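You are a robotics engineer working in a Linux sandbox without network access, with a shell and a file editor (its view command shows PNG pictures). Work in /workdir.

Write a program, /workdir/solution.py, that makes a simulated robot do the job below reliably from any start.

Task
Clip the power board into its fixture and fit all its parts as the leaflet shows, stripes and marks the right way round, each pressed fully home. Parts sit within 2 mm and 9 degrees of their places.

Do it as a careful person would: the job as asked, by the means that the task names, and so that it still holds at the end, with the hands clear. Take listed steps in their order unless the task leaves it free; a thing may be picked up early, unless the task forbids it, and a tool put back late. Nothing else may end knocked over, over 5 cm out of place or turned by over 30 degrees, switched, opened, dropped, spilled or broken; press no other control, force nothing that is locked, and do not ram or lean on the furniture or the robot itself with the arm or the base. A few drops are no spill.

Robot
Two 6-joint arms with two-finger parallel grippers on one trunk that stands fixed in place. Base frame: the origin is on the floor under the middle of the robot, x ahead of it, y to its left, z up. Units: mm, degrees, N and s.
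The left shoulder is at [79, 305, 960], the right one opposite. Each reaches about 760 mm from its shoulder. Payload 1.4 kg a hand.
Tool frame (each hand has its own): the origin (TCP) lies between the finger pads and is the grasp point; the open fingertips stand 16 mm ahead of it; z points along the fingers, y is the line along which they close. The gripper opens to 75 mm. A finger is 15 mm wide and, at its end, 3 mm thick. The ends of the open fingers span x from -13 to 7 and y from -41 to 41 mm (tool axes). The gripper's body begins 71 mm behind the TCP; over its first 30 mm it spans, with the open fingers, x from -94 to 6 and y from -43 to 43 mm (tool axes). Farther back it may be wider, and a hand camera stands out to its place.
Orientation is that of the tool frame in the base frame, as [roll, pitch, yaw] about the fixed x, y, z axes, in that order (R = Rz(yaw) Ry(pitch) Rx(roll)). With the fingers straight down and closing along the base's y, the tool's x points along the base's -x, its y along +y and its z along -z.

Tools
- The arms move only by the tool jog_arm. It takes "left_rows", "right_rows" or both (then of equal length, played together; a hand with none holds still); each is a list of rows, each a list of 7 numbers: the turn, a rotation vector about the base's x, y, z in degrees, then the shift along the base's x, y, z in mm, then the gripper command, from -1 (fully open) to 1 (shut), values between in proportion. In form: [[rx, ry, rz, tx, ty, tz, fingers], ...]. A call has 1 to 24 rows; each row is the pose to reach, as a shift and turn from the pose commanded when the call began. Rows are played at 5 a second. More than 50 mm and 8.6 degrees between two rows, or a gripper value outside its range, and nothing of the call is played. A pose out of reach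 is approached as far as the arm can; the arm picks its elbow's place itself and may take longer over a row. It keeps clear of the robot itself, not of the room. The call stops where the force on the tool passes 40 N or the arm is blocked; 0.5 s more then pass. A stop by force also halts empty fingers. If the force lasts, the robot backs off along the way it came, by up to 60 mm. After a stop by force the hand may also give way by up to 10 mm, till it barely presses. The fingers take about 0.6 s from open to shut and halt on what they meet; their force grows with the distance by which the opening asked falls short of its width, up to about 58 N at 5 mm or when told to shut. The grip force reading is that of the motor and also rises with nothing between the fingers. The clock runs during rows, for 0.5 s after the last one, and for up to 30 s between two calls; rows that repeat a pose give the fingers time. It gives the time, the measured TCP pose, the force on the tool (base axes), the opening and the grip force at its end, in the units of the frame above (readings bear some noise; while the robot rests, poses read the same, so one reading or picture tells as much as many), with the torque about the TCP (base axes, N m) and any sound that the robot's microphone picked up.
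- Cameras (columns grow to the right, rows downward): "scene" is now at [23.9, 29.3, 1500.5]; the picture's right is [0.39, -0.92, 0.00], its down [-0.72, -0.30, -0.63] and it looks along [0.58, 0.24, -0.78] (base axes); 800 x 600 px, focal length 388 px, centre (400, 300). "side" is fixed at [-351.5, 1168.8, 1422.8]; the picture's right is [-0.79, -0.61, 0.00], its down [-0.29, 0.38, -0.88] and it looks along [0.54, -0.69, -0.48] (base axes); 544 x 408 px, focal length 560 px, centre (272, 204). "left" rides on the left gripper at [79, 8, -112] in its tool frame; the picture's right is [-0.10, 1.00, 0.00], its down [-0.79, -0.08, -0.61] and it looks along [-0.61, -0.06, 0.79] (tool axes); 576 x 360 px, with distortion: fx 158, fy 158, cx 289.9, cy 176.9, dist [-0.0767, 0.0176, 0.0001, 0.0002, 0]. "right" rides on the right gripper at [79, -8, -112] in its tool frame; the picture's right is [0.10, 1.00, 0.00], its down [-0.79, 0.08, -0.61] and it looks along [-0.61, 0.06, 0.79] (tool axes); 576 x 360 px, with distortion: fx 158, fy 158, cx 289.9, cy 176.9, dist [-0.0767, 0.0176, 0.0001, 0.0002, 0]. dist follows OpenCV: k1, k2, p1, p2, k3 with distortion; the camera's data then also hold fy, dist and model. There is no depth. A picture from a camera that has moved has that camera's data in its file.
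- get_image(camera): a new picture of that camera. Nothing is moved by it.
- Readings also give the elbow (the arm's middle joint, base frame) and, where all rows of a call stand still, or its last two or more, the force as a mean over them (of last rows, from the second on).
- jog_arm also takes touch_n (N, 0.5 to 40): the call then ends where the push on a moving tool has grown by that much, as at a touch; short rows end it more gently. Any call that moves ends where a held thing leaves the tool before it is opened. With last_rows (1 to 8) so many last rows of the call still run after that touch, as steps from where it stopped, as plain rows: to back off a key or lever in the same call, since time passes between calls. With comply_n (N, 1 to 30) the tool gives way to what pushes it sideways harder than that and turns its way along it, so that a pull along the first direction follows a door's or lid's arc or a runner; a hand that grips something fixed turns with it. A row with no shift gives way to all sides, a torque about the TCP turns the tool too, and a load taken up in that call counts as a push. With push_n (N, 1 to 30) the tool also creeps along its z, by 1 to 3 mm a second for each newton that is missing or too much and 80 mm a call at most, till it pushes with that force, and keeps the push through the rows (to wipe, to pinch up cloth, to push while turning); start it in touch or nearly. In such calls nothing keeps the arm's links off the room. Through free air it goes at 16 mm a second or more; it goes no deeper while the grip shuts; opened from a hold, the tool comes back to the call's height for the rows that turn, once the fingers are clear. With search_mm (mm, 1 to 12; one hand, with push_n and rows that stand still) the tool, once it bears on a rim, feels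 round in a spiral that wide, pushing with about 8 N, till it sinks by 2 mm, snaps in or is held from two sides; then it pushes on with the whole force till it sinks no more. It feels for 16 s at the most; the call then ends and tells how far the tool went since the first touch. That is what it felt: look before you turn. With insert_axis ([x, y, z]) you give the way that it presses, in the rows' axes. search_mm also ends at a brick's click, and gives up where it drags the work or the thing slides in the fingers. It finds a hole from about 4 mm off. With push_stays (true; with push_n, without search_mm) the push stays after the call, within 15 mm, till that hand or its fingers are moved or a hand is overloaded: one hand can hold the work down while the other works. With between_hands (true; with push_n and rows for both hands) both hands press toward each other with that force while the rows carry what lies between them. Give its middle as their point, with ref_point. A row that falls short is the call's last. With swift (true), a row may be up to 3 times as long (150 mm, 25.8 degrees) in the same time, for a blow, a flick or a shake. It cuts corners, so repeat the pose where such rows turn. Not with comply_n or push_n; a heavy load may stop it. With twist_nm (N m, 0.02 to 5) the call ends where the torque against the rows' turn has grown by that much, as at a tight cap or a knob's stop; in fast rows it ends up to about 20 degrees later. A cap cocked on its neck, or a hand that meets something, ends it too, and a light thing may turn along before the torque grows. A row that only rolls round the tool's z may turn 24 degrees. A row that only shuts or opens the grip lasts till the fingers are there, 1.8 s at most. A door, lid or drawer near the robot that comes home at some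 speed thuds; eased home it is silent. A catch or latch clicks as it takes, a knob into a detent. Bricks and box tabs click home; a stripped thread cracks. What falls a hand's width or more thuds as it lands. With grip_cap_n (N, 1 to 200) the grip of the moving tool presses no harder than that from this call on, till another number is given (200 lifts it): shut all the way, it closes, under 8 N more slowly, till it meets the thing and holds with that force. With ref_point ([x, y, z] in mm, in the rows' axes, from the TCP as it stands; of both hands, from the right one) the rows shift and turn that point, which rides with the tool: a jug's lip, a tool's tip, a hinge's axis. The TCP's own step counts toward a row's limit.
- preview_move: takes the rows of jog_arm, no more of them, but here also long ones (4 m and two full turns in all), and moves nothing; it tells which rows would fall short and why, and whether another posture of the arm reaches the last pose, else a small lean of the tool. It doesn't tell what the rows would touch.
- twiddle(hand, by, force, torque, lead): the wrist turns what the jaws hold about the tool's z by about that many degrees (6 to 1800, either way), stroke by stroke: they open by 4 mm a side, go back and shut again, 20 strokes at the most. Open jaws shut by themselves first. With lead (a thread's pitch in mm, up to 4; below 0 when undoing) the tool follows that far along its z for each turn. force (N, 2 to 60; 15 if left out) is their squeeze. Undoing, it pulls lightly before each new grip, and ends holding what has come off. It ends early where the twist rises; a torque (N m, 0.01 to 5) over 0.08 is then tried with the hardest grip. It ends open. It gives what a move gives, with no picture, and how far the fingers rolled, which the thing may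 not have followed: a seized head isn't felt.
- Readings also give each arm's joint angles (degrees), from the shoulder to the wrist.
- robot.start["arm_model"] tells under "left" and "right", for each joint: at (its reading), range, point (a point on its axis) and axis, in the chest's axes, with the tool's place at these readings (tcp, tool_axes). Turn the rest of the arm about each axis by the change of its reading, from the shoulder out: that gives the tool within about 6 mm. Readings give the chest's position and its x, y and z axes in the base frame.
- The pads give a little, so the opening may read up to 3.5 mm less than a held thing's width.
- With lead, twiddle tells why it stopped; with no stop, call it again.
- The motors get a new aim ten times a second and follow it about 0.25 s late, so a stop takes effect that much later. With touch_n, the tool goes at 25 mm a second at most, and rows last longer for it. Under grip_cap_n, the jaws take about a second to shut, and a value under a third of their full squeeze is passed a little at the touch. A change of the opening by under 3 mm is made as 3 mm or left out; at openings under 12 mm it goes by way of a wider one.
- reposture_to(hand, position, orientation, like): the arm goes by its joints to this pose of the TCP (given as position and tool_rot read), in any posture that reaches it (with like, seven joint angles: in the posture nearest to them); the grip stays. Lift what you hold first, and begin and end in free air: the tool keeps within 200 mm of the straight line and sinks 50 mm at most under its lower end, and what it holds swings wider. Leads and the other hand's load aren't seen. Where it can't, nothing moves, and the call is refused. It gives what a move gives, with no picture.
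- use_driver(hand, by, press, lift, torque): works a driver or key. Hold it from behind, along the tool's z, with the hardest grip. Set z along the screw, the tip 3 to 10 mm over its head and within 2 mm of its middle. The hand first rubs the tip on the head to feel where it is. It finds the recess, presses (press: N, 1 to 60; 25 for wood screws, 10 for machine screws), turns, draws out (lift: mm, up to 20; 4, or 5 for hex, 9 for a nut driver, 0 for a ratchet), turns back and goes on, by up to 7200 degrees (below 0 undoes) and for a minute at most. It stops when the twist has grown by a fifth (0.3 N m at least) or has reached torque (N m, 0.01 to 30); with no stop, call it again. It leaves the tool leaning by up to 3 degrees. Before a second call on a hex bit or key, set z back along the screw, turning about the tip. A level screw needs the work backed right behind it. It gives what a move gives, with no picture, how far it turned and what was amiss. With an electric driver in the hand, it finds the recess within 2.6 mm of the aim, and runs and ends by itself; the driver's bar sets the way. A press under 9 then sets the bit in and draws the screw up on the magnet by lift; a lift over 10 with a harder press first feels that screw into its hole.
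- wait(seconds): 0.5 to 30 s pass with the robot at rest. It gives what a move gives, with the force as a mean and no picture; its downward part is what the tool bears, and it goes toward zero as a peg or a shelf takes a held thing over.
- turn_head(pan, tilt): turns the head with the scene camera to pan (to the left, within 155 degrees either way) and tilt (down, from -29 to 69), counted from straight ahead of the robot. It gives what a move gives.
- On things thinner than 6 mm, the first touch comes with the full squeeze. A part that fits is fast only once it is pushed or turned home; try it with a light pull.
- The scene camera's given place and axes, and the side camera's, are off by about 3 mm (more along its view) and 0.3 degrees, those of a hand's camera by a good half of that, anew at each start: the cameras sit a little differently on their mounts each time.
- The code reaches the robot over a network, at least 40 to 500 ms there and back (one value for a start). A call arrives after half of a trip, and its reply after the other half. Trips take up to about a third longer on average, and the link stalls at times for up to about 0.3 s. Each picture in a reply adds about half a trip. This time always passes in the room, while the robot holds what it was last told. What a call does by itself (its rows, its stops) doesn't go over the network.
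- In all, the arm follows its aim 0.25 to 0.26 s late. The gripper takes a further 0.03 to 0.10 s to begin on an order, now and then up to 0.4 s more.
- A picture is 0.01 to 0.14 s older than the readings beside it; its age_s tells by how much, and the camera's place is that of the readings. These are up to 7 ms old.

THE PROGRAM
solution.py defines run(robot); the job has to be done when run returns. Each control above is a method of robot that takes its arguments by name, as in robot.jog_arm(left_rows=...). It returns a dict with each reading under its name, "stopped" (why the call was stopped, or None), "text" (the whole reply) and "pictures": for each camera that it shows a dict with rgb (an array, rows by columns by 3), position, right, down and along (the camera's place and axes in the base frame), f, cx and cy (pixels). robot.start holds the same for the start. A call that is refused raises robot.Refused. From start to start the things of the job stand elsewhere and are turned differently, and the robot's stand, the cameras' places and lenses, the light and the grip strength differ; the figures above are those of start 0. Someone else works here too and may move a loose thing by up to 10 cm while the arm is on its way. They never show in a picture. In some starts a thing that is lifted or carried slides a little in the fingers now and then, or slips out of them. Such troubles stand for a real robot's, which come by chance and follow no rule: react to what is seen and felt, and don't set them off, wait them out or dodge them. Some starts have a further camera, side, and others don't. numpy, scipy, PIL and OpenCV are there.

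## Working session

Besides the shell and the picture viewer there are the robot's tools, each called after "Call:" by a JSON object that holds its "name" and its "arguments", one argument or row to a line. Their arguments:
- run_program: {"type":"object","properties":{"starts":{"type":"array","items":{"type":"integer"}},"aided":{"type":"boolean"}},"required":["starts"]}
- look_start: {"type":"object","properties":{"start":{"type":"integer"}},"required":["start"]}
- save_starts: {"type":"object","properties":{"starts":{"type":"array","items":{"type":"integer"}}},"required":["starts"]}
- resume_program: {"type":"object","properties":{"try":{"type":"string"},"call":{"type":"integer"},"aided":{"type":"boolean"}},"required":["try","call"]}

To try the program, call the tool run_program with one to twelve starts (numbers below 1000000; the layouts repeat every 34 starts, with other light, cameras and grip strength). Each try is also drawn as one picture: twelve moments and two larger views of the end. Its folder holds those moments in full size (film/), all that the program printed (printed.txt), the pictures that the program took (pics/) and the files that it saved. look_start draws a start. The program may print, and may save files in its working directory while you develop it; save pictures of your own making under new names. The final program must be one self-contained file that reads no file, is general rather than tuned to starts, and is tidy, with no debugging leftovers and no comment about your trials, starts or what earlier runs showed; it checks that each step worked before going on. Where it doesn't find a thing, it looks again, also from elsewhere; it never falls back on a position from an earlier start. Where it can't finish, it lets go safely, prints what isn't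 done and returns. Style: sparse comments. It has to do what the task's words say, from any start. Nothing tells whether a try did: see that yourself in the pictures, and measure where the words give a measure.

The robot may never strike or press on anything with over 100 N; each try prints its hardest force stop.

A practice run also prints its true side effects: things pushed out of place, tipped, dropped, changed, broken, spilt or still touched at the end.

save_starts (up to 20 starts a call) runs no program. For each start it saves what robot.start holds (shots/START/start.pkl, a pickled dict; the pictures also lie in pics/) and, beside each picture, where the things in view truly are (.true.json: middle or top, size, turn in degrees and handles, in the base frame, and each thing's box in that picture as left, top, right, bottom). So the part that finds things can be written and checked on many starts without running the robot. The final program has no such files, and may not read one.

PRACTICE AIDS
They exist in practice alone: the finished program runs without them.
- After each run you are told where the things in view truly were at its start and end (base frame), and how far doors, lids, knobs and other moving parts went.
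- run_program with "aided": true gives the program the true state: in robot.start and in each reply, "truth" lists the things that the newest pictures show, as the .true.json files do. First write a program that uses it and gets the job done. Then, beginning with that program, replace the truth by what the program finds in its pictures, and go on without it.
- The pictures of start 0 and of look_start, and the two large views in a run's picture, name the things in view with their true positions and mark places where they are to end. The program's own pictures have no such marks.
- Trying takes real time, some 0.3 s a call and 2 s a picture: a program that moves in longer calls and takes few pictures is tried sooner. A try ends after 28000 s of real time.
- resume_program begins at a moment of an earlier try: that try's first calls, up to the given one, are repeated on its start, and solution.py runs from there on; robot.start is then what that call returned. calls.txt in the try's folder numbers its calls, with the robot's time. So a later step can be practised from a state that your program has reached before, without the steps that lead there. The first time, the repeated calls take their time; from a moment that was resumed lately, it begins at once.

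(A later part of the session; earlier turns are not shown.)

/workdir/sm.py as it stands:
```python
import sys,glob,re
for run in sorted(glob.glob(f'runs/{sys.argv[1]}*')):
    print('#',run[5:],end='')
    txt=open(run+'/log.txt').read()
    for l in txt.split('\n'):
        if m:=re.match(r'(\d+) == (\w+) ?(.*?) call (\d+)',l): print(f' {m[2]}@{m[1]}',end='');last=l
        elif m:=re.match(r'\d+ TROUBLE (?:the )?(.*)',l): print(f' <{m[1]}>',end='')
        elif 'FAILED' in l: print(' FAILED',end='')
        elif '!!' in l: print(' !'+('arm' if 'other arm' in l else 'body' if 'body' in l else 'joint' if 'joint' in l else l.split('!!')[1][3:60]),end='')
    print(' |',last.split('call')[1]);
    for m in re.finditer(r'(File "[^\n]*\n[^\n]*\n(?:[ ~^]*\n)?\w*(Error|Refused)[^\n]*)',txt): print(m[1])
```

```bash
cd /workdir && cat src/d_robot.py && cat src/h_plan.py
```

```text
# ---------------------------------------------------------------- the robot and what it knows

class Trouble(Exception):
    """A step did not go as it should."""


class Belief:
    """The joint uncertainty of the arms' errors and the things' poses."""

    def __init__(self):
        self.cov, self.spans = np.zeros((0, 0)), {}

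    def reset(self, owner, cov):
        if owner not in self.spans:
            self.spans[owner] = slice(len(self.cov), len(self.cov) + len(cov))
            self.cov = np.pad(self.cov, (0, len(cov)))
        span = self.spans[owner]
        self.cov[span], self.cov[:, span] = 0, 0
        self.cov[span, span] = cov

    def of(self, owner):
        return self.cov[self.spans[owner], self.spans[owner]]

    def blur(self, owner, cov, first=0, keep=1.0):
        span = slice(self.spans[owner].start + first, self.spans[owner].start + first + len(cov))
        self.cov[span] *= keep
        self.cov[:, span] *= keep
        self.cov[span, span] += cov

    def effect(self, owner, J, first=0):
        H, start = np.zeros((6, len(self.cov))), self.spans[owner].start + first
        H[:, start:start + J.shape[1]] = J
        return H

    def update(self, H, before, after, change):
        K = self.cov @ H.T @ np.linalg.inv(before)
        self.cov -= K @ (before - after) @ K.T
        self.cov = (self.cov + self.cov.T) / 2
        for owner, span in self.spans.items():
            owner.correct(K[span] @ change)


UNPROVEN, FELT, SEEN, SETTLED = range(4)


class Thing:
    """Something to be moved; its pose T is given in the tool frame while an arm holds it."""

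    def __init__(self, belief, name, kind, T, cov):
        self.belief, self.name, self.kind, self.model = belief, name, kind, kind.model
        self.merit, self.spotted, self.rivals, self.eyes = 0, None, [], []
        self.width, self.slides, self.tried, self.dazzling = 0, 0, [], False
        self.slot, self.credit, self.proof = None, 0, UNPROVEN
        self.put(T, cov)

    def put(self, T, cov, holder=None):
        self.T, self.holder, self.gauged = T, holder, None
        self.belief.reset(self, cov)

    def correct(self, change):
        self.T = self.T @ twist(change)

    @property
    def world(self):
        return self.holder.tool @ self.T if self.holder else self.T

    @property
    def middle(self):
        return apply(self.world, self.model.middle)

    @property
    def grasp(self):
        return Grasps(inv(self.T)[None], np.array([self.width]), np.zeros(1))

    def doubt(self, shift, turn):
        """A spread about the middle, along the axes of the world or of the tool that holds it."""
        return spread(shift, turn, pose(self.T[:3, :3].T, self.model.middle))

    @property
    def doubtful(self):
        return any(score > -40 for _, score in self.rivals)

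    def suspect(self, flips, score):
        """Takes further ways in which the part may be turned into account."""
        for F in flips:
            known = np.array([np.eye(4)] + [way for way, _ in self.rivals])
            if angle(F @ self.kind.alike[:, None], known).min() > 20:
                self.rivals.append((F, score))

    def lies_at(self, T, shift, turn):
        return norm(apply(T, self.model.middle) - self.middle) < shift and angle(T @ self.kind.alike, self.world).min() < turn

    def unsettle(self):
        """Allows for a round part having rolled."""
        for S in self.kind.spins(30):
            self.suspect([S], -angle(S, np.eye(4)) / 6)

    def effect(self):
        H = self.belief.effect(self, np.eye(6))
        return H + adjoint(inv(self.T)) @ self.holder.effect() if self.holder else H


TIP = np.array([0.0, 0.0, 12.0])
MIDDLE = pose(None, (450, 0, 760))
WOBBLE = spread(1.3, 0.35, pose(None, (-20, 0, -60)))


class Arm:
    """One arm. Its errors are those of its stand, its joints' zeros, the posture at hand and its camera's seat."""

    def __init__(self, rig, hand):
        self.rig, self.hand, self.belief = rig, hand, rig.belief
        self.lag, self.lead, self.push = np.zeros(6), np.zeros(6), 0.0
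        self.droop, self.friction, self.weight = rad([0, -0.1, -0.12, 0, 0, 0]), FRICTION, 0.0
        self.order, self.q, self.opening, self.strain, self.clamped, self.adrift = None, None, 75.0, np.zeros(6), 0, False
        self.forget()

    def forget(self):
        self.errors, self.calibrated = np.zeros(24), False
        self.belief.reset(self, block_diag(spread(15, 1), np.diag(rad([2.0] * 6) ** 2), WOBBLE, spread(2.5, 0.25)))

    def read(self, reply, anew):
        self.reading = pose(Rotation.from_euler("xyz", reply[self.hand + "_tool_rot"], degrees=True).as_matrix(),
                            reply[self.hand + "_position"])
        self.force, self.gap = np.array(reply[self.hand + "_force"]), reply[self.hand + "_finger_gap"]
        q = inverse(self.hand, self.reading)
        if self.q is not None:
            moved = np.abs(q - self.q)
            keep = math.exp(-deg(moved.sum()) / 90)
            self.errors[12:18] *= keep
            self.belief.blur(self, (1 - keep ** 2) * WOBBLE, 12, keep)
            pull = np.tanh(self.pull(q) / (0.4 * FRICTION))
            self.lag = np.where(moved > rad(0.6), pull, np.clip(self.lag + (q - self.q) / BACKLASH, -1, 1))
        if anew:
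            self.order = self.reading
        self.q, self.bent = q, sag(self.hand, q) - BACKLASH * self.lag - GIVE * self.strain

    def pull(self, q):
        """How far the order leads the joints against their friction."""
        return inverse(self.hand, self.order) - self.droop - self.strain / STIFFNESS - q

    def learn(self, before, share):
        """Puts what the joints fell short by, in a free move from some angles, down to droop and friction."""
        way = np.sign(self.lead)
        short = self.pull(self.q) - way * self.friction
        short *= (way * short > 0) | (way * (self.q - before) > rad(0.3)) & (np.abs(self.lead) > self.friction)
        self.learned(short)
        self.droop = np.clip(self.droop + share * short, -0.015, 0.015)
        self.friction = np.clip(self.friction + 0.4 * share * way * short, 0.7 * FRICTION, 1.6 * FRICTION)

    def learned(self, short):
        pass

    def correct(self, change):
        self.errors += change

    @property
    def stand(self):
        return MIDDLE @ twist(self.errors[:6]) @ inv(MIDDLE)

    def poses(self, q):
        """Where the tool truly is at these readings."""
        return self.stand @ forward(self.hand, q + self.errors[6:12] + self.bent) @ twist(self.errors[12:18])

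    def joints(self, T):
        """The readings at which the tool is truly at these poses."""
        q = inverse(self.hand, inv(self.stand) @ T @ inv(twist(self.errors[12:18]))) - self.errors[6:12]
        return q - (sag(self.hand, q) if q.ndim == 1 else self.bent)

    @property
    def tool(self):
        return self.poses(self.q)

    @property
    def tip(self):
        return apply(self.tool, TIP)

    @property
    def eye(self):
        return apply(self.tool, self.seat[:3, 3])

    @property
    def seat(self):
        return mount(self.hand) @ twist(self.errors[18:])

    def effect(self):
        """How the errors move the tool, in its own frame."""
        frames = links(self.hand, self.q + self.errors[6:12])
        ways, points = axes(self.hand, frames)
        back = inv(frames[-1])
        by_joints = adjoint(back) @ np.vstack([np.cross(points, ways).T, ways.T])
        return self.belief.effect(self, np.hstack([adjoint(back @ MIDDLE), by_joints, np.eye(6)]))

    def rows(self, orders):
        return {self.hand + "_rows": [[*deg(Rotation.from_matrix(T[:3, :3] @ self.order[:3, :3].T).as_rotvec()).tolist(),
                                       *(T - self.order)[:3, 3].tolist(), self.squeeze] for T in orders]}

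    def allowed(self, path):
        """Whether the robot itself finds that a path keeps clear of the other arm."""
        if norm(limbs(self.hand, path)[:, :, None] - limbs(OTHER[self.hand], self.rig.arms[OTHER[self.hand]].q), axis=-1).min() > 190:
            return True
        some = path[np.linspace(0, len(path) - 1, min(len(path), 24)).astype(int)]
        return "the other arm" not in self.rig.robot.preview_move(**self.rows(forward(self.hand, some)))["text"]

    def play(self, orders, **options):
        """Runs through poses of the robot's own reckoning; tells whether nothing held it up."""
        for k in range(0, len(orders), 24):
            part = orders[k:k + 24]
            reply = self.rig.robot.jog_arm(**self.rows(part), **options)
            short = "out of reach" in reply["text"]
            if reply["stopped"] or short:
                self.strain, self.adrift = np.zeros(6), True
                self.rig.take(reply, self)
                if short:
                    self.reset()
            else:
                self.order = part[-1]
                self.rig.take(reply)
            if self.gap < self.clamped - 4:
                raise Trouble(f"the {self.hand} hand lost its hold")
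            if reply["stopped"] or short:
                return False
        return True

    def follow(self, path, push=0.0, at=None, calm=0, **options):
        """Runs through joint angles, leading each joint by its friction; after the calm rows it comes to bear down on a point."""
        most, last, orders = self.friction + BACKLASH, self.q - BACKLASH * self.lag - GIVE * self.strain, []
        give, before = GIVE + 1 / STIFFNESS, self.strain
        lead = np.clip(inverse(self.hand, self.order) - last - self.droop - give * before, -most, most)
        ways, points = axes(self.hand, links(self.hand, self.q + self.errors[6:12]))
        lever = apply(inv(self.stand), self.tip if at is None else at) - points
        self.strain = np.cross(ways, lever) @ ((self.weight - push) / 1000 * self.stand[2, :3])
        for q, strain in zip(path, [before] * calm + list(np.linspace(before, self.strain, len(path) - calm + 1)[1:])):
            share = np.minimum(np.abs(q - last) / rad(0.08), 1)
            lead, last = lead + share * (most * np.sign(q - last) - lead), q
            orders.append(forward(self.hand, np.clip(q + lead + self.droop + give * strain, *(LIMITS + (0.005, -0.005)).T)))
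        self.lead, self.push = lead, push
        return self.play(fill(self.order, orders), **options)

    def glide(self, *goals, step=15, **options):
        """Moves the tool along straight lines."""
        return self.follow([self.joints(T) for T in fill(self.tool, goals, step, step / 3)], **options)

    def settle(self, goal, within=1.0, step=8, via=()):
        """Glides to a pose, and makes up for what friction leaves short."""
        known = self.droop, self.friction
        for k in range(10):
            before = self.q
            if not self.glide(*(() if k else via), goal, step=step):
                raise Trouble(f"the {self.hand} hand was stopped")
            self.learn(before, 0.3 if k else 0.2)
            short = norm(self.tip - apply(goal, TIP))
            if short < within + min(0.1 * k * k, 2.5):
                return
            if short * k > 30:
                break
        self.adrift, (self.droop, self.friction) = True, known
        raise Trouble(f"the {self.hand} hand doesn't get to where it should")

    def arrive(self, path, goal):
        """Makes sure that a path has led to its goal; goes back some way if something holds the hand up."""
        if not self.adrift and norm(self.tip - apply(self.poses(goal), TIP)) < 9:
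            return self.learn(path[max(len(path) - 3, 0)], 0.08)
        try:
            self.reset()
            self.settle(self.poses(goal), 3)
        except Trouble:
            self.follow(list(path[np.argmin(norm(path - self.q, axis=1))::-1][:8]))
            raise

    def bear(self, push, at=None, *goals):
        """Goes over to a downward force, where the tool stands or after passing some poses."""
        path = [self.joints(T) for T in goals or [self.tool]]
        return self.follow(path + path[-1:] * int(1 + abs(push - self.push) / 3.5), push, at, len(path) - 1)

    def reset(self):
        """Makes the robot's order known again, in free air; edges away from the trunk if that is refused."""
        robot, self.adrift = self.rig.robot, False
        for _ in range(4):
            self.order, turn = self.reading, Rotation.from_matrix(self.reading[:3, :3]).as_euler("xyz", degrees=True)
            try:
                return self.rig.take(robot.reposture_to(hand=self.hand, position=self.order[:3, 3].tolist(), orientation=turn.tolist(),
                                                        like=self.rig.reply[self.hand + "_joint angles"]))
            except robot.Refused:
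                away = [15, 0, 8] if berth(self.hand, self.q) < 50 else [0, 10 * SIDE[self.hand], 15]
                self.rig.take(robot.jog_arm(**{self.hand + "_rows": [[0, 0, 0, *away, self.squeeze]]}), self)

    @property
    def squeeze(self):
        return float(np.clip(1 - self.opening / 37.5, -1, 1))

    def grip(self, opening, **options):
        self.opening, self.clamped, self.weight = opening, 0, 0.0
        self.play([self.order], **options)


def fill(start, goals, step=49, turn=8.4):
    """Poses along straight lines through the goals, in steps of limited size."""
    poses = []
    for goal in goals:
        d, v = goal[:3, 3] - start[:3, 3], Rotation.from_matrix(goal[:3, :3] @ start[:3, :3].T).as_rotvec()
        n = math.ceil(max(norm(d) / step, deg(norm(v)) / turn, 1))
        poses += [pose(rotation(v * k / n) @ start[:3, :3], start[:3, 3] + d * k / n) for k in range(1, n + 1)]
        start = goal
    return poses


class Rig:
    """The robot's controls and cameras."""

    def __init__(self, robot):
        self.robot, self.reply, self.belief, self.snapped = robot, robot.start, Belief(), False
        self.arms = {hand: Arm(self, hand) for hand in SIDE}
        self.lenses = {name: Lens(robot.start["pictures"][name]) for name in ("scene", *SIDE)}
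        for arm in self.arms.values():
            arm.read(robot.start, True)

    def take(self, reply, stopped=None):
        self.reply = reply
        self.snapped |= "heard: snap" in reply["text"]
        for arm in self.arms.values():
            arm.read(reply, arm is stopped)

    def picture(self, name):
        reply = self.robot.get_image(camera=name)
        self.snapped |= "heard: snap" in reply["text"]
        data = reply["pictures"][name]
        R = Rotation.from_matrix(np.stack([data["right"], data["down"], data["along"]], 1)).as_matrix()
        return Picture(self.lenses[name], data["rgb"], pose(R, data["position"]))


# ---------------------------------------------------------------- choosing grasps

HANDING = 1.0
TURNS = Rotation.random(1500, random_state=0).as_matrix()


def back(T, distance):
    return T @ pose(None, (0, 0, -distance))


def letdown(part, G):
    """The cost of grasps that are like those that have failed on a part."""
    return sum(0.5 * (angle(G.T, T) < 25) for T in part.tried[1:][-3:])


class Planner(Scout):
    def reach(self, arm, part, G, places, spare, leeway=0, tolls=0):
        """What it costs to have each grasp on a part at the best of some places, and which place that is."""
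        cost, where = np.full(len(G), np.inf), np.zeros(len(G), int)
        down = np.einsum("pk,gkc->pgc", places[:, 2, :3], G.T[:, :3, 1:3])
        p, g = np.nonzero((np.abs(down[..., 0]) < 0.45) & (down[..., 1] < -0.3))
        p, g = np.array([p, g])[:, draw(G.cost[g], 20000)]
        W = places[p] @ G.T[g]
        free = np.minimum(slack(arm.hand, arm.joints(W)), slack(arm.hand, arm.joints(shifted(W, 25 * UP))) + 2) - leeway
        own = np.where(free > 1, 2.5 / np.maximum(free, 1), np.inf) + 3 * down[p, g, 0] ** 2 + np.broadcast_to(tolls, len(places))[p]
        for width in np.unique(G.width):
            balls = bulk(arm.hand, width + spare, leeway)
            which = np.flatnonzero(G.width[g] == width)
            own[which] += 0.3 * tight(height(W[which], balls), 0.3)
            order = which[draw(own[which] + G.cost[g[which]], len(which))]
            own[order[800:]], which = np.inf, order[:800][np.isfinite(own[order[:800]])]
            own[which] += tight(clearance(W[which], balls, self.obstacles(part), 8.0), 0.7)
        order = np.argsort(-own)
        cost[g[order]], where[g[order]] = own[order], p[order]
        return cost, where

    def fitting(self, arm, part, goal, G, leeway=0):
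        if part.name == "fuse":
            G = replace(G, cost=np.where(G.width > 20, G.cost, np.inf))
        cost, where = self.reach(arm, part, G, goal @ part.kind.alike, 6, leeway)
        cost += 6 * part.kind.snaps * np.maximum((part.kind.alike[where] @ G.T)[:, 2, 2] + 0.75, 0)
        return np.where(np.isfinite(G.cost), cost, np.inf), where

    def onward(self, arm, part, goal, G, depth):
        """The grasps that lead to a goal with no more than so many hand-overs, with the cost of the rest."""
        direct = G.plus(self.fitting(arm, part, goal, G, 4)[0])
        if not depth or not len(G):
            return direct
        takers = self.onward(self.other(arm), part, goal, grasps(part.kind), depth - 1).sample(110)
        some = G.sample(110)
        handed = some.plus(HANDING + (together(arm.hand, some, takers) + takers.cost).min(1, initial=np.inf))
        return Grasps.join([direct, handed]).plus(0)

    def picks(self, arm, part):
        G = grasps(part.kind)
        return G.plus(self.reach(arm, part, G, part.T[None], 13)[0] + letdown(part, G))

    def rough_picks(self, arm, part):
        """Grasps that need not be square to a part: the fingers turn it as they shut."""
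        if part is self.board:
            return self.picks(arm, part)
        top = max([*part.T[:3, :3].T, *-part.T[:3, :3].T], key=lambda axis: axis[2])
        sets, tilts = [], [np.eye(3)] + [rotation(np.cross(top, UP))] * (part.kind.axis is None and int(top[2] < 0.99))
        for turn, tilt in itertools.product((-28, -14, 0, 14, 28), tilts):
            twisted = turned(part.T, rz(rad(turn)) @ tilt, part.middle)
            for G in (grasps(part.kind), grasps(part.kind, True)):
                G = G.plus(self.reach(arm, part, G, twisted[None], 13 + abs(turn) // 3)[0] + angle(twisted, part.T) / 20)[:40]
                G.T = inv(part.T) @ twisted @ G.T
                sets.append(G[[clearance(T[None], bulk(arm.hand, min(width + 15 + abs(turn) // 3, 75)), [(part.model, np.eye(4))])[0] > 2.5
                               for T, width in zip(G.T, G.width)]])
        G = Grasps.join(sets)
        return G.plus(letdown(part, G))

    def touches(self, arm, point, part=None):
        """Tool poses with the fingertips at a point, which may be on a part; the most upright first."""
        yaw, lean = (g.ravel() for g in np.meshgrid(range(0, 360, 10), range(0, 62, 3)))
        R = aim(yaw, lean)
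        poses, balls = pose(R, point - R @ (0.75, 0, 16) + np.outer(5.75 * np.sin(rad(lean)), UP)), bulk(arm.hand, 10)
        free = np.minimum(*(slack(arm.hand, arm.joints(shifted(poses, z * UP))) for z in (0, 30)))
        good = (free > 3) & (np.minimum(height(poses, balls), clearance(poses, balls, self.obstacles(part))) > 1.5)
        return poses[good][np.argsort((lean + 60 / np.maximum(free, 1))[good])]

    def footholds(self, arm, part):
        """Tool poses with the fingertips on the plate that a part's pins are stuck in, if they are; those near it first."""
        low = part.model.legs and part.world[2, 2] > 0.98 and part.world[2, 3] < TABLE + 13
        for model, T in self.furniture if low else ():
            if model is not REST and (np.abs(apply(inv(T) @ part.world, part.model.legs)) < model.box.half + 3)[:, :2].all(1).any():
                spots = apply(T, CHANCE.uniform(-1, 1, (60, 3)) * (model.box.half - 12) * (1, 1, 0) + 11 * UP)
                for spot in spots[np.argsort(2 * norm(spots - part.middle, axis=1) + norm(spots - T[:3, 3], axis=1))]:
                    touches = self.touches(arm, spot)
                    for touch in touches[clearance(touches, bulk(arm.hand, 10), self.hands(arm) + self.loose()) > 15][:3]:
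                        if self.room(arm, shifted(touch, 25 * UP)[None])[0] > 10 and self.passable(arm, arm.joints(shifted(touch, 25 * UP))):
                            yield touch

    def shoves(self, arm, part):
        """Ways to push a part along, each with the tool pose to begin at; those toward the fixture and toward more room first."""
        hull, home = apply(part.T, part.model.hull) - part.middle, unit(self.fixture.middle - part.middle)
        ways = rz(rad(np.arange(0, 360, 20)))[:, :, 0]
        room = clearance(pose(None, 22 * ways + 6 * UP) @ part.T, rim(part.model, np.eye(4)), self.obstacles(part), 15.0)
        for way in ways[draw(-ways @ home - room / 5, len(ways))]:
            for touch in self.touches(arm, part.middle + ((hull @ way).min() - 13) * way + (hull[:, 2].min() + 4) * UP)[:1]:
                if slack(arm.hand, arm.joints(shifted(touch, 30 * way))) > 2:
                    yield way, touch

    def first_grasp(self, part, goal):
        """The cost, the hand and the grasp with which a part is best taken up on its way to a goal."""
        picks, best = {arm: self.picks(arm, part) for arm in self.arms.values()}, (np.inf, None, None)
        for depth, enough in enumerate((2.0, 3.5, 0) if part is not self.board else (0,)):
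            for arm, G in picks.items():
                G = self.onward(arm, part, goal, G, depth)
                if len(G) and G.cost[0] < best[0]:
                    best = G.cost[0], arm, G[:1]
            if best[0] < enough:
                break
        return best

    def best_place(self, part, goal, places, tolls=0):
        """From which of some places a part is best taken to its goal, and at what cost."""
        best = np.inf, places[0]
        for depth, enough in enumerate((2.5, 0) if part is not self.board else (0,)):
            for arm in self.arms.values():
                G = self.onward(arm, part, goal, grasps(part.kind), depth).sample(400)
                cost, where = self.reach(arm, part, G, places, 13, 3, tolls - np.min(tolls))
                if (cost + G.cost).min(initial=np.inf) < best[0]:
                    best = (cost + G.cost).min(), places[where[np.argmin(cost + G.cost)]]
            if best[0] < enough:
                break
        return best

    def takings(self, part, goal):
        """The grasps with which the other hand may take a part over."""
        giver, taker, G = part.holder, self.other(part.holder), grasps(part.kind)
        direct = self.onward(taker, part, goal, G, 0).sample(1500)
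        direct = direct.plus(HANDING + together(giver.hand, part.grasp, direct)[0])
        if direct.cost.min(initial=np.inf) < 4:
            return direct.sample(12)
        some = G.sample(2000)
        some = self.onward(taker, part, goal, some.plus(HANDING + together(giver.hand, part.grasp, some)[0]), 1)
        return Grasps.join([direct, some]).sample(12)

    def showings(self, part):
        """Poses of the other hand, in a held part's frame, from which it sees what the holder's own camera can't."""
        arm, helper, n = part.holder, self.other(part.holder), 1500
        R, middle = TURNS[CHANCE.permutation(len(TURNS))[:n]], part.model.middle
        sight = (R @ ry(rad(CHANCE.uniform(-28, -8, n))) @ rx(rad(CHANCE.uniform(-20, 20, n))))[:, :, 2]
        far = CHANCE.uniform(95, 150, n)
        cameras = middle - far[:, None] * sight
        T, holder = pose(R, cameras) @ inv(helper.seat), [(gripper(arm.hand, part.width), inv(part.T))]
        own = unit(middle - apply(inv(part.T), arm.seat[:3, 3]))
        cost = far / 80 + 3 * hidden(part.model, np.eye(4), cameras, holder) + 3 * (sight @ own) ** 2 - np.abs(sight @ part.T[1, :3])
        cost += sum(1.5 * np.maximum(sight @ unit(middle - eye), 0) ** 4 for eye in part.eyes[-3:])
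        cost += np.maximum(sight[:, 2] + 0.55, 0) * (2.5 if part.doubtful or part.kind.axis == 2 else 0.8)
        cost += np.where(clearance(T, bulk(helper.hand, round(helper.gap)), holder + [(part.model, np.eye(4))]) > 22, 0, np.inf)
        return Grasps(T, np.full(n, round(helper.gap)), np.zeros(n)).plus(cost)[:60]

    def meetings(self, part, options, distance):
        """Poses of the holder, each with an option that the other hand can get to from some distance back; the best first."""
        giver, taker = part.holder, self.other(part.holder)
        spots = np.array(list(itertools.product((300, 370, 440), (-110, 0, 110), (TABLE + 90, TABLE + 140))))
        places = pose(TURNS, spots[:, None]).reshape(-1, 4, 4) @ pose(None, -part.model.middle)
        places = places[slack(giver.hand, giver.joints(places @ inv(part.T))) > 10]
        places, options = places[CHANCE.integers(len(places), size=40000)], options[CHANCE.integers(len(options), size=40000)]
        A, B = places @ inv(part.T), places @ options.T
        qa, qb = giver.joints(A), taker.joints(B)
        free = np.minimum(slack(giver.hand, qa), slack(taker.hand, qb))
        over = np.abs(apply(inv(self.fixture.T), places[:, :3, 3])[:, :2]) < (130, 95)
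        cost = options.cost + 12 / np.maximum(free, 1e-3) + 0.7 * (A[:, 2, 2] + (B @ taker.seat)[:, 2, 2]) + places[:, 2, 3] / 250
        cost += 0.3 * over.all(1) + 0.15 * np.abs(qa - giver.q).max(1)
        best = np.argsort(cost)[:min(300, (free > 8).sum())]
        A, B, options = A[best], B[best], options[best]
        ok = apart(giver.hand, qa[best], qb[best]) > 20
        for arm, T, gap in ((giver, A, part.width), (taker, B, min(options.width.max(initial=0) + 16, 75))):
            for poses in (T, back(T, distance)):
                balls = bulk(arm.hand, gap)
                ok &= (slack(arm.hand, arm.joints(poses)) > 5) & (height(poses, balls) > 28)
                ok &= clearance(poses, balls, self.obstacles(part)) > 26
        return [(A[k], options[[k]]) for k in np.flatnonzero(ok)[:10]]
```

```bash
cd /workdir && cat src/f_cell.py; free -m; nproc
```

```text
# ---------------------------------------------------------------- the bench: looking and moving about

SURE, TRUSTED = 60, 0.2
WINDOWS = np.array([0.0, 1.0, 0.0])


def convincing(found, least):
    return found.match + min(found.presence, 0.8) / 2 > least + 0.3 and found.presence > 0.2 and found.gain > 600 * (least - 0.55)


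class View:
    """A picture from a hand's camera, good until something moves."""

    def __init__(self, bench, arm):
        self.bench, self.arm, self.shot = bench, arm, bench.rig.picture(arm.hand)

    def picture(self, thing=None):
        return Picture(self.shot.lens, self.shot.rgb, self.arm.tool @ self.arm.seat, self.bench.in_the_way(thing, self.arm))

    def expect(self, thing, T):
        """How the errors shift a thing against the camera, and how unsure that makes its place in the picture."""
        arm, belief = self.arm, self.bench.belief
        camera = adjoint(inv(arm.seat)) @ arm.effect() + belief.effect(arm, np.eye(6), 18)
        H = thing.effect() - adjoint(inv(T) @ arm.tool @ arm.seat) @ camera
        middle = thing.model.middle
        sight = apply(inv(T) @ arm.tool @ arm.seat, (0, 0, 0)) - middle
        size = thing.model.box.half.max()
        noise = spread(0.15, 0.08 + 8 / size, pose(None, middle))
        noise[:3, :3] += np.outer(sight, sight) * (thing.kind.vague / size) ** 2
        return H, H @ belief.cov @ H.T + noise

    def measure(self, thing, start=None):
        picture, T, model = self.picture(thing), thing.world, thing.model
        cov, size = self.expect(thing, T)[1], model.box.half.max()
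        points, root = np.r_[[model.middle], model.box.corners], np.linalg.cholesky(cov)
        moves = np.array([picture.project(apply(T @ twist(d), points)) - picture.project(apply(T, points)) for d in root.T])
        doubt, starts = np.median(np.sqrt((moves ** 2).sum((0, 2)))), [start]
        scales = [s for s in (4, 2.5, 1.5, 0.8) if s < doubt and s < 0.12 * size] + [0, 0]
        if start is None and doubt > 0.8 + 1.2 * scales[0]:
            sight = thing.middle - self.arm.eye
            search = Search(picture, thing.middle, norm(model.box.half), min(2.5 * doubt * norm(sight) / picture.lens.f, 60), sight)
            turns, depths = (-0.1, 0, 0.1) if size > 90 else (0,), (-0.12, 0, 0.15) if size > 90 and doubt > 12 else (0,)
            for _, found in search.best(model, [shifted(T @ pose(rz(a)), d * sight) for a in turns for d in depths], 1):
                J, off = moves[:, 0], picture.project(apply(found, model.middle)) - picture.project(thing.middle)
                starts += [found if size > 90 else T @ twist(root @ J @ np.linalg.solve(J.T @ J + 0.1 * np.eye(2), off))] * int(norm(off) > 1.5)
        return max((fit(picture, model, T, cov, scales, start) for start in starts), key=lambda found: found.gain)

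    def accept(self, thing, found):
        H, cov = self.expect(thing, thing.world)
        self.bench.belief.update(H, cov, found.cov, untwist(inv(thing.world) @ found.T))
        thing.eyes.append(apply(inv(thing.world), self.arm.eye))

    def weigh(self, part):
        """Counts the picture for and against the other ways in which a part may be turned."""
        picture, T, loose = self.picture(part), part.world, spread(1, 4, pose(None, part.model.middle))
        cov, ways = self.expect(part, T)[1] + loose, [(np.eye(4), 0.0)] + part.rivals
        starts, fits = [self.measure(part).T], [Estimate(T, cov, gain=-np.inf)] * len(ways)
        for start in starts:
            anew = [fit(picture, part.model, T @ F, carried(cov, inv(F)), (0.7, 0, 0), start @ F) for F, _ in ways]
            fits = [max(pair, key=lambda found: found.gain) for pair in zip(fits, anew)]
            best = int(np.argmax([found.gain for found in fits]))
            if best and len(starts) < 2:
                starts.append(fits[best].T @ inv(ways[best][0]))
        scores = np.array([score + found.gain - (0 if part.holder else 30 * part.kind.oddity(found.T)) for (_, score), found in zip(ways, fits)])
        best = int(np.argmax(scores))
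        self.bench.weighed(part, ways, fits)
        if fits[best].match < 0.4:
            return
        F = ways[best][0]
        part.rivals = [(inv(F) @ way, score - scores[best]) for k, ((way, _), score) in enumerate(zip(ways, scores))
                       if k != best and score > scores[best] - SURE]
        if best:
            part.put(part.T @ F, carried(self.bench.belief.of(part) + loose, inv(F)), part.holder)

    def observe(self, thing, least=0.5):
        found = self.measure(thing)
        if seen := convincing(found, least):
            self.accept(thing, found)
        self.bench.note(self, thing, found)
        return seen

    def shows(self, part):
        """Whether a part is near and in plain sight."""
        P = apply(inv(self.arm.tool @ self.arm.seat), part.middle)
        return ((np.abs(P[:2]) < P[2] * np.array((1.4, 0.85))).all() and norm(P) < 260
                and hidden(part.model, part.world, self.arm.eye[None], self.bench.in_the_way(part, self.arm))[0] < 0.3)

    def in_place(self, part):
        """Whether a part's colours show where it is taken to be."""
        return fit(self.picture(part), part.model, part.world, spread(0.7, 1), (0.7, 0)).presence > 0.6

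    def glance(self, thing):
        """Where a big thing is by this picture alone."""
        cov = spread(2.5, 0.8, pose(None, apply(inv(thing.world), self.arm.tip)))
        found = fit(self.picture(thing), thing.model, thing.world, cov, (2.5, 1.5, 0.7, 0, 0))
        self.bench.note(self, thing, found)
        return found.T if found.match > 0.4 else thing.world

    def take_bearings(self):
        """Corrects the arm by the board, if enough of that is in sight."""
        board = self.bench.board
        P = apply(inv(self.arm.tool @ self.arm.seat) @ board.T, [(x, y, 0) for x in (-70, 0, 70) for y in (-45, 0, 45)])
        inside = (np.abs(P[:, :2]) < P[:, 2:] * (1.7, 1.1)).all(1)
        return inside.sum() > 4 and unit(self.arm.eye - board.middle)[2] > 0.35 and self.observe(board, 0.55)

    def in_hand(self, part, T, free=1.0):
        """How a part seems to sit in the camera's own hand, starting from T."""
        found = fit(self.picture(part), part.model, self.arm.tool @ T, free ** 2 * part.doubt((2.5, 0.3, 2.5), (0.5, 6, 0.5)))
        self.bench.note(self, part, found)
        return replace(found, T=inv(self.arm.tool) @ found.T)


def hidden(model, T, cameras, blockers):
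    """The share of a thing that is out of each camera's sight."""
    spots = apply(T, model.middle + CORNERS * model.box.half * 0.6)
    lines = spots[:, None] + (cameras[:, None, None] - spots[:, None]) * np.geomspace(0.05, 0.9, 12)[:, None]
    blocked = clearance(pose(None, lines.reshape(-1, 3)), np.array([(0, 0, 0, 1.5)]), blockers, 1.0) < 0
    return blocked.reshape(lines.shape[:3]).any(2).mean(1)


def paced(path, poses, room):
    """Rows along a path, slower where there is little room."""
    steps = np.maximum(norm(np.diff(poses[:, :3, 3], axis=0), axis=1), 6 * angle(poses[1:], poses[:-1]))
    rows = np.r_[0, np.cumsum(steps / np.clip(1.2 * room[1:], 10, 42) + 1e-6)]
    at = np.linspace(0, rows[-1], math.ceil(rows[-1]) + 1)[1:]
    return np.stack([np.interp(at, rows, q) for q in path.T], 1)


def parking(hand, loaded):
    """Where an arm waits; with a load, over the table."""
    s = SIDE[hand]
    return inverse(hand, pose(aim(20 * s, 10), (400, 440 * s, 850)) if loaded else pose(aim(75 * s, 10), (150, 610 * s, 1000)))


class Bench:
    """The arms among the things on the table."""

    def __init__(self, robot):
        self.rig = Rig(robot)
        self.arms, self.belief = self.rig.arms, self.rig.belief
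        self.fixture, self.board, self.clips, self.mounted = None, None, {}, False
        self.parts, self.furniture, self.leaflet, self.props = [], [], [], []
        self.unknown, self.duds, self.barren = [], [], []

    def note(self, view, thing, found):
        pass

    def weighed(self, part, ways, fits):
        pass

    def other(self, arm):
        return self.arms[OTHER[arm.hand]]

    def held(self, arm):
        return next((thing for thing in [self.board] + self.parts if thing and thing.holder is arm), None)

    def loose(self, *skip):
        return [(thing.model, thing.world) for thing in [self.board] + self.parts if thing and thing not in skip]

    def tentative(self):
        return [part for part in self.parts if part.merit <= TRUSTED]

    def clip_poses(self):
        return [(CLIP, self.fixture.T @ wing(pivot, turn)) for pivot, turn in self.clips.items()]

    def hands(self, *skip):
        return [(gripper(arm.hand, round(arm.gap)), arm.tool) for arm in self.arms.values() if arm not in skip]

    def in_the_way(self, thing, arm):
        """What may hide a thing from an arm's camera."""
        hands = self.hands(arm) + [(gripper(arm.hand, round(arm.gap), False), arm.tool)]
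        if thing is self.fixture:
            return hands + self.loose()
        return hands + self.loose(thing, self.board, *self.tentative()) + (self.clip_poses() if thing is self.board else [])

    def obstacles(self, *skip):
        bolted = [(FIXTURE, self.fixture.T)] + self.clip_poses() if self.fixture else []
        return [(PLINTH, np.eye(4))] + self.furniture + self.leaflet + self.props + self.unknown + bolted + self.loose(*skip)

    def room(self, arm, poses, alone=False):
        """Clearance of a hand and its load at some poses; alone, the other arm doesn't count."""
        load, balls, other = self.held(arm), bulk(arm.hand, round(max(arm.gap, arm.opening))), self.other(arm)
        if load:
            balls = np.r_[balls, rim(load.model, load.T)]
        obstacles = self.obstacles(load) + ([] if alone else self.hands(arm))
        room = np.minimum(clearance(poses, balls, obstacles, 40.0), height(poses, balls))
        q = arm.joints(poses)
        return np.min([room, berth(arm.hand, q) + 22] + ([] if alone else [apart(arm.hand, q, other.q)]), 0)

    def detours(self, arm, goal, chances):
        """Joint angles to pass on the way to a goal: the plain ways first, then random ones."""
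        start, end = arm.tool, arm.poses(goal)

        def via(T, h, way):
            home = unit((150, 250 * SIDE[arm.hand], 0) - T[:3, 3] * (1, 1, 0))
            return arm.joints(shifted(T, h * (UP, UP + home, 0.3 * UP - T[:3, 2], CHANCE.normal(UP - T[:3, 2]) / 2)[way]))

        for rise, fall, way in ((0, 0, 0), (40, 0, 0), (0, 40, 0), (40, 40, 0), (0, 70, 2), (70, 70, 2), (90, 90, 0), (70, 70, 1),
                                (150, 150, 0), (130, 130, 1), (130, 130, 2)):
            yield [via(T, h, way) for T, h in ((start, rise), (end, fall)) if h]
        for _ in range(chances):
            first, last = via(start, 60, 3), via(end, 60, 3)
            yield [first, CHANCE.normal(first + CHANCE.random(6) * (last - first), 0.15), last]

    def routes(self, arm, goal, chances=0):
        """Paths that lead to some joint angles over everything; the narrow ones last."""
        narrow, end = [], arm.poses(goal)[None]
        if self.room(arm, end) < min(self.room(arm, end, True), 2 if self.held(self.other(arm)) else 15):
            return
        for stops in self.detours(arm, goal, chances):
            stops = np.clip([arm.q, *stops, goal], *LIMITS.T)
            path = np.concatenate([stops[:1]] + [np.linspace(a, b, int(deg(np.abs(b - a).max()) / 2) + 5)[1:] for a, b in zip(stops, stops[1:])])
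            poses = arm.poses(path)
            room, P = self.room(arm, poses), poses[:, :3, 3]
            need = np.minimum(np.minimum(room[0] + 0.3 * norm(P - P[0], axis=1), room[-1] + 0.3 * norm(P - P[-1], axis=1)) - 2, 25)
            if (lack := (need - room).max()) <= 0:
                yield paced(path, poses, room)
            elif lack < 3:
                narrow.append((lack, paced(path, poses, room)))
        yield from (path for _, path in sorted(narrow, key=lambda entry: entry[0]))

    def passable(self, arm, goal):
        return next(self.routes(arm, goal), None) is not None

    def travel(self, arm, goal, opening=None, yielding=False):
        """Takes a hand to a pose, or to joint angles; the other arm makes way if it has to."""
        goal, other = goal if goal.ndim == 1 else arm.joints(goal), self.other(arm)
        arm.opening = arm.opening if opening is None else opening
        for last in (yielding, True):
            if arm.adrift and self.room(arm, arm.tool[None])[0] > 8:
                arm.reset()
            paths = itertools.islice(self.routes(arm, goal, 120 if last or self.held(other) else 20), 30 if last else 8)
            path = next(filter(arm.allowed, paths), None)
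            if path is not None and arm.follow([*path, goal]):
                return arm.arrive(path, goal)
            if last:
                break
            with suppress(Trouble):
                self.park(other)
        raise Trouble(f"the {arm.hand} arm has no clear way")

    def park(self, arm):
        goal = parking(arm.hand, self.held(arm))
        if np.abs(arm.q - goal).max() > 0.1:
            self.travel(arm, goal, yielding=True)

    def make_way(self, arm, place):
        """Parks the other arm if it is near a place."""
        other = self.other(arm)
        if norm((np.r_[limbs(other.hand, other.q), [other.tip]] - place)[:, :2], axis=1).min() < 190:
            self.park(other)

    def viewpoints(self, arm, place, distances, yaws, leans, rolls=(0,), offs=(12,), asides=(0,)):
        """Reachable tool poses from which the camera sees a place, clear of its own fingers."""
        radial = deg(math.atan2(place[1] - 300 * SIDE[arm.hand], place[0] - 60))
        distance, yaw, lean, roll, off, aside = (g.ravel() for g in np.meshgrid(distances, np.add(yaws, radial), leans, rolls, offs, asides))
        R, sight = aim(yaw, lean, roll), distance[:, None] * (ry(rad(-off)) @ rx(rad(aside)) @ UP)
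        poses = pose(R, place - (R @ (mount(arm.hand)[:3, 3] + sight)[..., None])[..., 0])
        return poses[(slack(arm.hand, arm.joints(poses)) > 6) & (height(poses, bulk(arm.hand, 75)) > 25)]

    def vantages(self, arm, thing):
        """Poses for a good look at a thing that adds to the last one, the best first."""
        place, T, size = thing.middle, thing.world, max(norm(thing.model.box.half) / 50, 1)
        poses = self.viewpoints(arm, place, np.array((120, 160, 210, 270)) * size ** 0.5, range(-90, 91, 30), range(-10, 56, 13),
                                offs=(0, 17), asides=(-30, 0, 30))
        cameras = apply(poses, arm.seat[:3, 3])
        far = norm(place - cameras, axis=1)
        sight = (place - cameras) / far[:, None]
        cost = far / 110 / size + 0.3 * np.abs(arm.joints(poses) - arm.q).max(1) + np.maximum(sight[:, 2] + 0.5, 0) * 3
        cost += 0.6 * np.maximum(sight @ T[:3, 2] + 0.4, 0) + sum(2 * (sight @ unit(place - apply(T, eye))) ** 2 for eye in thing.eyes[-1:])
        cost += (4 if size > 2 else 0.8) * sight[:, 2] + 2.5 * np.maximum(sight @ WINDOWS - 0.3, 0)
        uv = self.rig.lenses[arm.hand].project(apply(inv(poses @ arm.seat), apply(T, thing.model.box.corners)))
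        cost += np.maximum(np.abs(uv - self.rig.lenses[arm.hand].centre) - (230, 155), 0).max((1, 2)) / 20
        cost += 3 * hidden(thing.model, T, cameras, self.loose(thing, self.board) + self.unknown + self.leaflet)
        return poses[np.argsort(cost)]

    def face(self, arm, thing, shun=()):
        """Takes a hand's camera to a good look at a thing, keeping off some shapes; tells whether there is one."""
        poses, busy = self.vantages(arm, thing)[:200], self.held(self.other(arm)) is not None
        room = np.minimum(self.room(arm, poses, not busy), clearance(poses, bulk(arm.hand, round(arm.gap)), shun)) if len(poses) else []
        for last in (busy, True):
            for T in poses[np.greater(room, 24)][:8]:
                if self.passable(arm, arm.joints(T)):
                    self.travel(arm, T)
                    return True
            if last:
                return False
            self.park(self.other(arm))

    def seat_camera(self, arm):
        """Finds how the camera sits, and how sharp it is, from its view of the open fingers."""
        view, cov = View(self, arm), self.belief.of(arm)[18:, 18:]
        shot, model = view.shot, fingers(round(arm.gap))
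        picture = Picture(shot.lens, shot.rgb, arm.seat, [(Model([Solid("black", (-100, 30), 80, (-90, -38))]), np.eye(4))])
        J = -adjoint(arm.seat)
        cov = J @ cov @ J.T + spread(0.1, 0.03)
        found = fit(picture, model, np.eye(4), cov, (2, 1, 0, 0))
        if found.match > 0.6:
            self.belief.update(self.belief.effect(arm, J, 18), cov, found.cov, untwist(found.T))
            self.focus(Picture(shot.lens, shot.rgb, picture.camera, picture.others), model, found.T)
        return found.match > 0.6

    @staticmethod
    def focus(picture, model, T):
        def match(softness):
            picture.lens.softness = softness
            return fit(picture, model, T, spread(0.2, 0.05), (0,)).match
        picture.lens.softness = max((0.45, 0.6, 0.75, 0.9, 1.1, 1.35), key=match)

    def calibrate(self, arm):
        """Learns an arm's errors by looking at the fixture from several sides."""
        place = self.fixture.T[:3, 3]
        arm.forget()
        poses = self.viewpoints(arm, place, (240, 330), range(-75, 76, 25), (-10, 10, 30, 50), (-20, 0, 20))
        joints = arm.joints(poses[(poses[:, 2, 3] > TABLE + 120) & (self.room(arm, poses, True) > 25)])
        picks = [int(draw(3 * norm(joints - joints.mean(0), axis=1), 1)[0])]
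        while len(picks) < min(7, len(joints)):
            picks.append(int(np.argmax(norm(joints[:, None] - joints[picks], axis=2).min(1))))
        seated, seen, first = False, 0, picks[0]
        while picks:
            pick = first if first in picks else min(picks, key=lambda k: np.abs(joints[k] - arm.q).max())
            picks.remove(pick)
            self.travel(arm, joints[pick], 75)
            seated = seated or self.seat_camera(arm)
            seen += View(self, arm).observe(self.fixture, 0.65 if seen < 2 else 0.5)
            if seen < 3:
                self.belief.blur(arm, spread(2.0, 0.2))
        if seen < 4:
            raise Trouble(f"the {arm.hand} camera can't make out the fixture")
        arm.calibrated = True
               total        used        free      shared  buff/cache   available
Mem:            3984         396        3191          13         689        3588
Swap:              0           0           0
2
```

```bash
cd /workdir && cat dabs.py && python dabs.py 048 cap | cut -c1-420
```

```text
import sys,glob,re
for run in sorted(glob.glob(f'runs/{sys.argv[1]}*')):
    print('#',run[5:]);last='';d=[];g=''
    def flush(end):
        global d
        if d and (len(sys.argv)<3 or re.search(sys.argv[2],head)): print(head,'n',len([x for x in d if x[0]=='(']),end,*(d if len(d)>(int(sys.argv[3]) if len(sys.argv)>3 else 99) else []))
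        d=[]
    for l in open(run+'/log.txt'):
        l=re.sub(r'\s+',' ',l).replace('[ ','[').replace(' ]',']').replace('-0 ','0 ')
        if m:=re.search(r'dab (\d+) \[(.*?)\] \[(.*?)\]',l):
            if not d: head=l.split()[0]+' '+last
            v=[float(x) for x in m[3].split()];d.append('('+' '.join(f'{x*10:.0f}' for x in v).replace('-0','0')+')')
        elif m:=re.search(r' press (\d+)',l):
            if d and int(m[1]): d.append('P'+m[1])
        elif 'snap' in l and d: d.append('snap')
        elif 'TROUBLE' in l: flush('FAIL')
        elif 'sits' in l or '==' in l: flush('ok')
        elif (m:=re.search(r'see \d+ (. \D+) .*(\|T.*)',l)) and not d and 'board' not in l: last=m[1]+m[2]
# 048_start136
1108 l small cap|T -1 -1 0 y-10 t-2  n 15 FAIL
1238 l small cap|T 1 0 -1 y-11 t-1  n 15 FAIL
1447 l small cap|T -1 -2 0 y-2 t-2  n 3 ok
1626 l small cap|T 0 -2 0 y-6 t-1  n 3 ok
# 048_start139
324 r small cap|T 0 -2 -1 y-1 t-2  n 1 ok
1121 l small cap|T 0 -1 0 y-2 t0  n 2 ok
1261 l small cap|T 1 -1 0 y-10 t0  n 15 FAIL
1674 r small cap|T 0 1 0 y5 t-2  n 3 ok
# 048_start145
941 l small cap|T 0 0 -1 y2 t-2  n 14 ok
1101 l small cap|T 1 -1 -1 y-3 t-1  n 5 ok
2070 r large cap|T 0 -1 0 y0 t0  n 2 ok
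2258 l large cap|T 1 1 -2 y-20 t-1  n 7 ok
# 048_start146
210 l small cap|T -2 0 -1 y-5 t2  n 3 ok
809 l small cap|T 0 0 0 y1 t-2  n 2 ok
944 r small cap|T 0 1 0 y-5 t0  n 15 FAIL
1052 r small cap|T 0 1 -1 y0 t0  n 15 FAIL
1256 l small cap|T 0 -1 0 y-3 t-2  n 2 ok
```

```bash
cd /workdir && python sm.py 048 | cut -c1-900; grep -n "class Kind" -A75 src/b_models.py | cut -c1-190
```

```text
# 048_start136 0@0 1@116 2@237 3@274 4@289 5@304 6@320 7@354 8@766 9@854 !heard: snap'] 10@926 11@1005 <small capacitor doesn't go in @go_on_to.fill.fit_part> <small capacitor doesn't go in @go_on_to.fill.fit_part> 12@1464 13@1643 !stopped in row 11 (left hand): the held thing left the to <left hand lost its hold @meet.travel.follow [ 56  39 115 -32  11 -76] [-74  12  86  72   0   1]> 14@1781 <right hand doesn't get to where it should @insert.push_home.dab [-74  11  86  72   0   1] [61 66 58 13 37 36]> <relay doesn't go in @go_on_to.fill.fit_part> 15@2139 !heard: snap'] 16@2245 !heard: snap'] 17@2366 FAILED |  1248 cpu 499 MB 417
# 048_start139 0@0 1@153 2@290 3@330 4@346 5@365 6@386 7@411 8@566 9@723 !heard: snap'] 10@855 11@968 12@1140 <small capacitor doesn't go in @go_on_to.fill.fit_part> !arm !arm <right arm has no clear way @gauge.gauge.meet [69 59 57 49 46  0] [ 10  57  74  66 -37  68]> 13@1691 14@1758 15@1827 !heard: snap'] 16@1988 !heard: snap'] 17@2109 <transformer doesn't go in @go_on_to.fill.fit_part> 18@2514 FAILED |  1226 cpu 450 MB 381
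# 048_start145 0@0 1@66 2@77 3@117 4@133 5@148 6@165 7@188 8@324 9@498 <fuse doesn't sit right @fill.fit_part.insert> !stopped in row 1 (left hand): the force on the tool passe <fuse doesn't sit right @fill.fit_part.insert> 10@793 11@863 12@1011 13@1128 14@1226 15@1284 !heard: snap'] 16@1388 !heard: snap'] 17@1494 18@1550 !stopped in row 3 (right hand): the arm was blocked; the c <right hand doesn't get to where it should @insert.push_home.dab [  5  29 121  37 -38  39] [39 45 88  9 20 31]> !stopped in row 3 (right hand): the arm was blocked; the c <right hand doesn't get to where it should @insert.push_home.dab [  5  29 121  37 -38  39] [39 46 88  9 21 32]> <regulator is not where it was @set_aside.put_down.check> !heard: snap'] 19@1938 !heard: snap'] 20@2088 <large capacitor doesn't sit right @fill.fit_part.insert> FAILED |  1258 cpu 375 MB 443
# 048_start146 0@0 1@85 2@179 3@226 4@239 5@257 6@296 7@312 8@484 9@567 !heard: snap'] 10@673 11@725 12@819 <small capacitor doesn't go in @go_on_to.fill.fit_part> <small capacitor doesn't go in @go_on_to.fill.fit_part> 13@1265 14@1370 15@1421 !heard: snap'] 16@1590 !heard: snap'] 17@1694 18@1756 <right hand doesn't get to where it should @fetch.set_aside.pick [ 24  29 130  -7 -42  70] [  8  83  27  53 -49 -68]> <regulator doesn't go in @go_on_to.fill.fit_part> !heard: snap'] 19@2165 FAILED |  1212 cpu 367 MB 423
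329:class Kind:
330-    """A sort of part: its outline on the board, its grips, its flattest side, and the axis that it is round about."""
331-    model: Model
332-    outline: tuple = (0, 0)
333-    pinches: tuple = ()
334-    down: tuple = (0, 0, -1)
335-    axis: int = None
336-    marked: bool = True
337-    makeshift: tuple = ()
338-    vague: float = 0.4
339-    snaps: bool = False
340-    weight: float = 0.1
341-
342-    @cached_property
343-    def ends(self):
344-        box = self.model.box
345-        return Pinch(2 if self.axis is None else self.axis, *zip(box.centre - box.half, box.centre + box.half))
346-
347-    @property
348-    def shiny(self):
349-        return self.model.solids[0].paint in SHINY
350-
351-    def spins(self, step):
352-        return [np.eye(4)] if self.axis is None else list(pose(about(self.axis, rad(np.arange(0, 360, step)))))
353-
354-    @cached_property
355-    def alike(self):
356-        """Turns that change nothing."""
357-        return np.array([np.eye(4)] if self.marked else [pose(rz(a)) @ S for a in (0, math.pi) for S in self.spins(15)])
358-
359-    @cached_property
360-    def flips(self):
361-        """Turns that leave the bulk as it is, but not the marks or the pins."""
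362-        centre = pose(None, self.model.middle)
363-        halves = [np.eye(4)] + [pose(about(k, math.pi)) for k in (range(3) if self.axis is None else (0,))]
364-        turns = [centre @ H @ S @ inv(centre) for H in halves for S in self.spins(30)]
365-        return [T for T in turns if angle(T, self.alike).min() > 1]
366-
367-    @cached_property
368-    def rests(self):
369-        """The ways in which the part can lie on a level, the likeliest first."""
370-        downs = []
371-        for down in [S[:3, :3] @ self.down for S in self.spins(45)] + [*np.eye(3), *-np.eye(3)] * (self.axis != 0):
372-            if all((self.alike[:, :3, :3] @ other @ down).max() < 0.9 for other in downs):
373-                downs.append(down)
374-        return [self.model.resting(down) for down in downs]
375-
376-    @cached_property
377-    def steady(self):
378-        """The rests on which it doesn't topple."""
379-        ways = rz(rad(np.arange(0, 360, 10)))[:, :, 0]
380-        feet = [P[P[:, 2] < 0.6] for P in (apply(T, self.model.hull) for T in self.rests)]
381-        return [T for T, P in zip(self.rests, feet) if ((P @ ways.T).max(0).min() > 1.5 if self.axis is None else abs(T[2, self.axis]) < 0.1)]
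382-
383-    def oddity(self, T):
384-        """From 0 for the likeliest way to lie to 1 for one that needs a prop."""
385-        tilts = [deg(math.acos(min(rest[2, :3] @ T[2, :3], 1))) for rest in self.steady]
386-        return min((min(tilts) / 16) ** 2 + 0.3 * (np.argmin(tilts) > 0), 1) if self.axis is None else 0
387-
388-
389-@dataclass
390-class Slot:
391-    kind: str
392-    place: tuple
393-    turn: int = 0
394-
395-    @property
396-    def seat(self):
397-        return pose(rz(rad(self.turn)), (*self.place, 13.5 * (self.kind == "fuse")))
398-
399-    @property
400-    def entry(self):
401-        """Where the hand lets go: the fuse is laid on its clips."""
402-        return shifted(self.seat, 6 * UP * (self.kind == "fuse"))
403-
404-    def holes(self):
```

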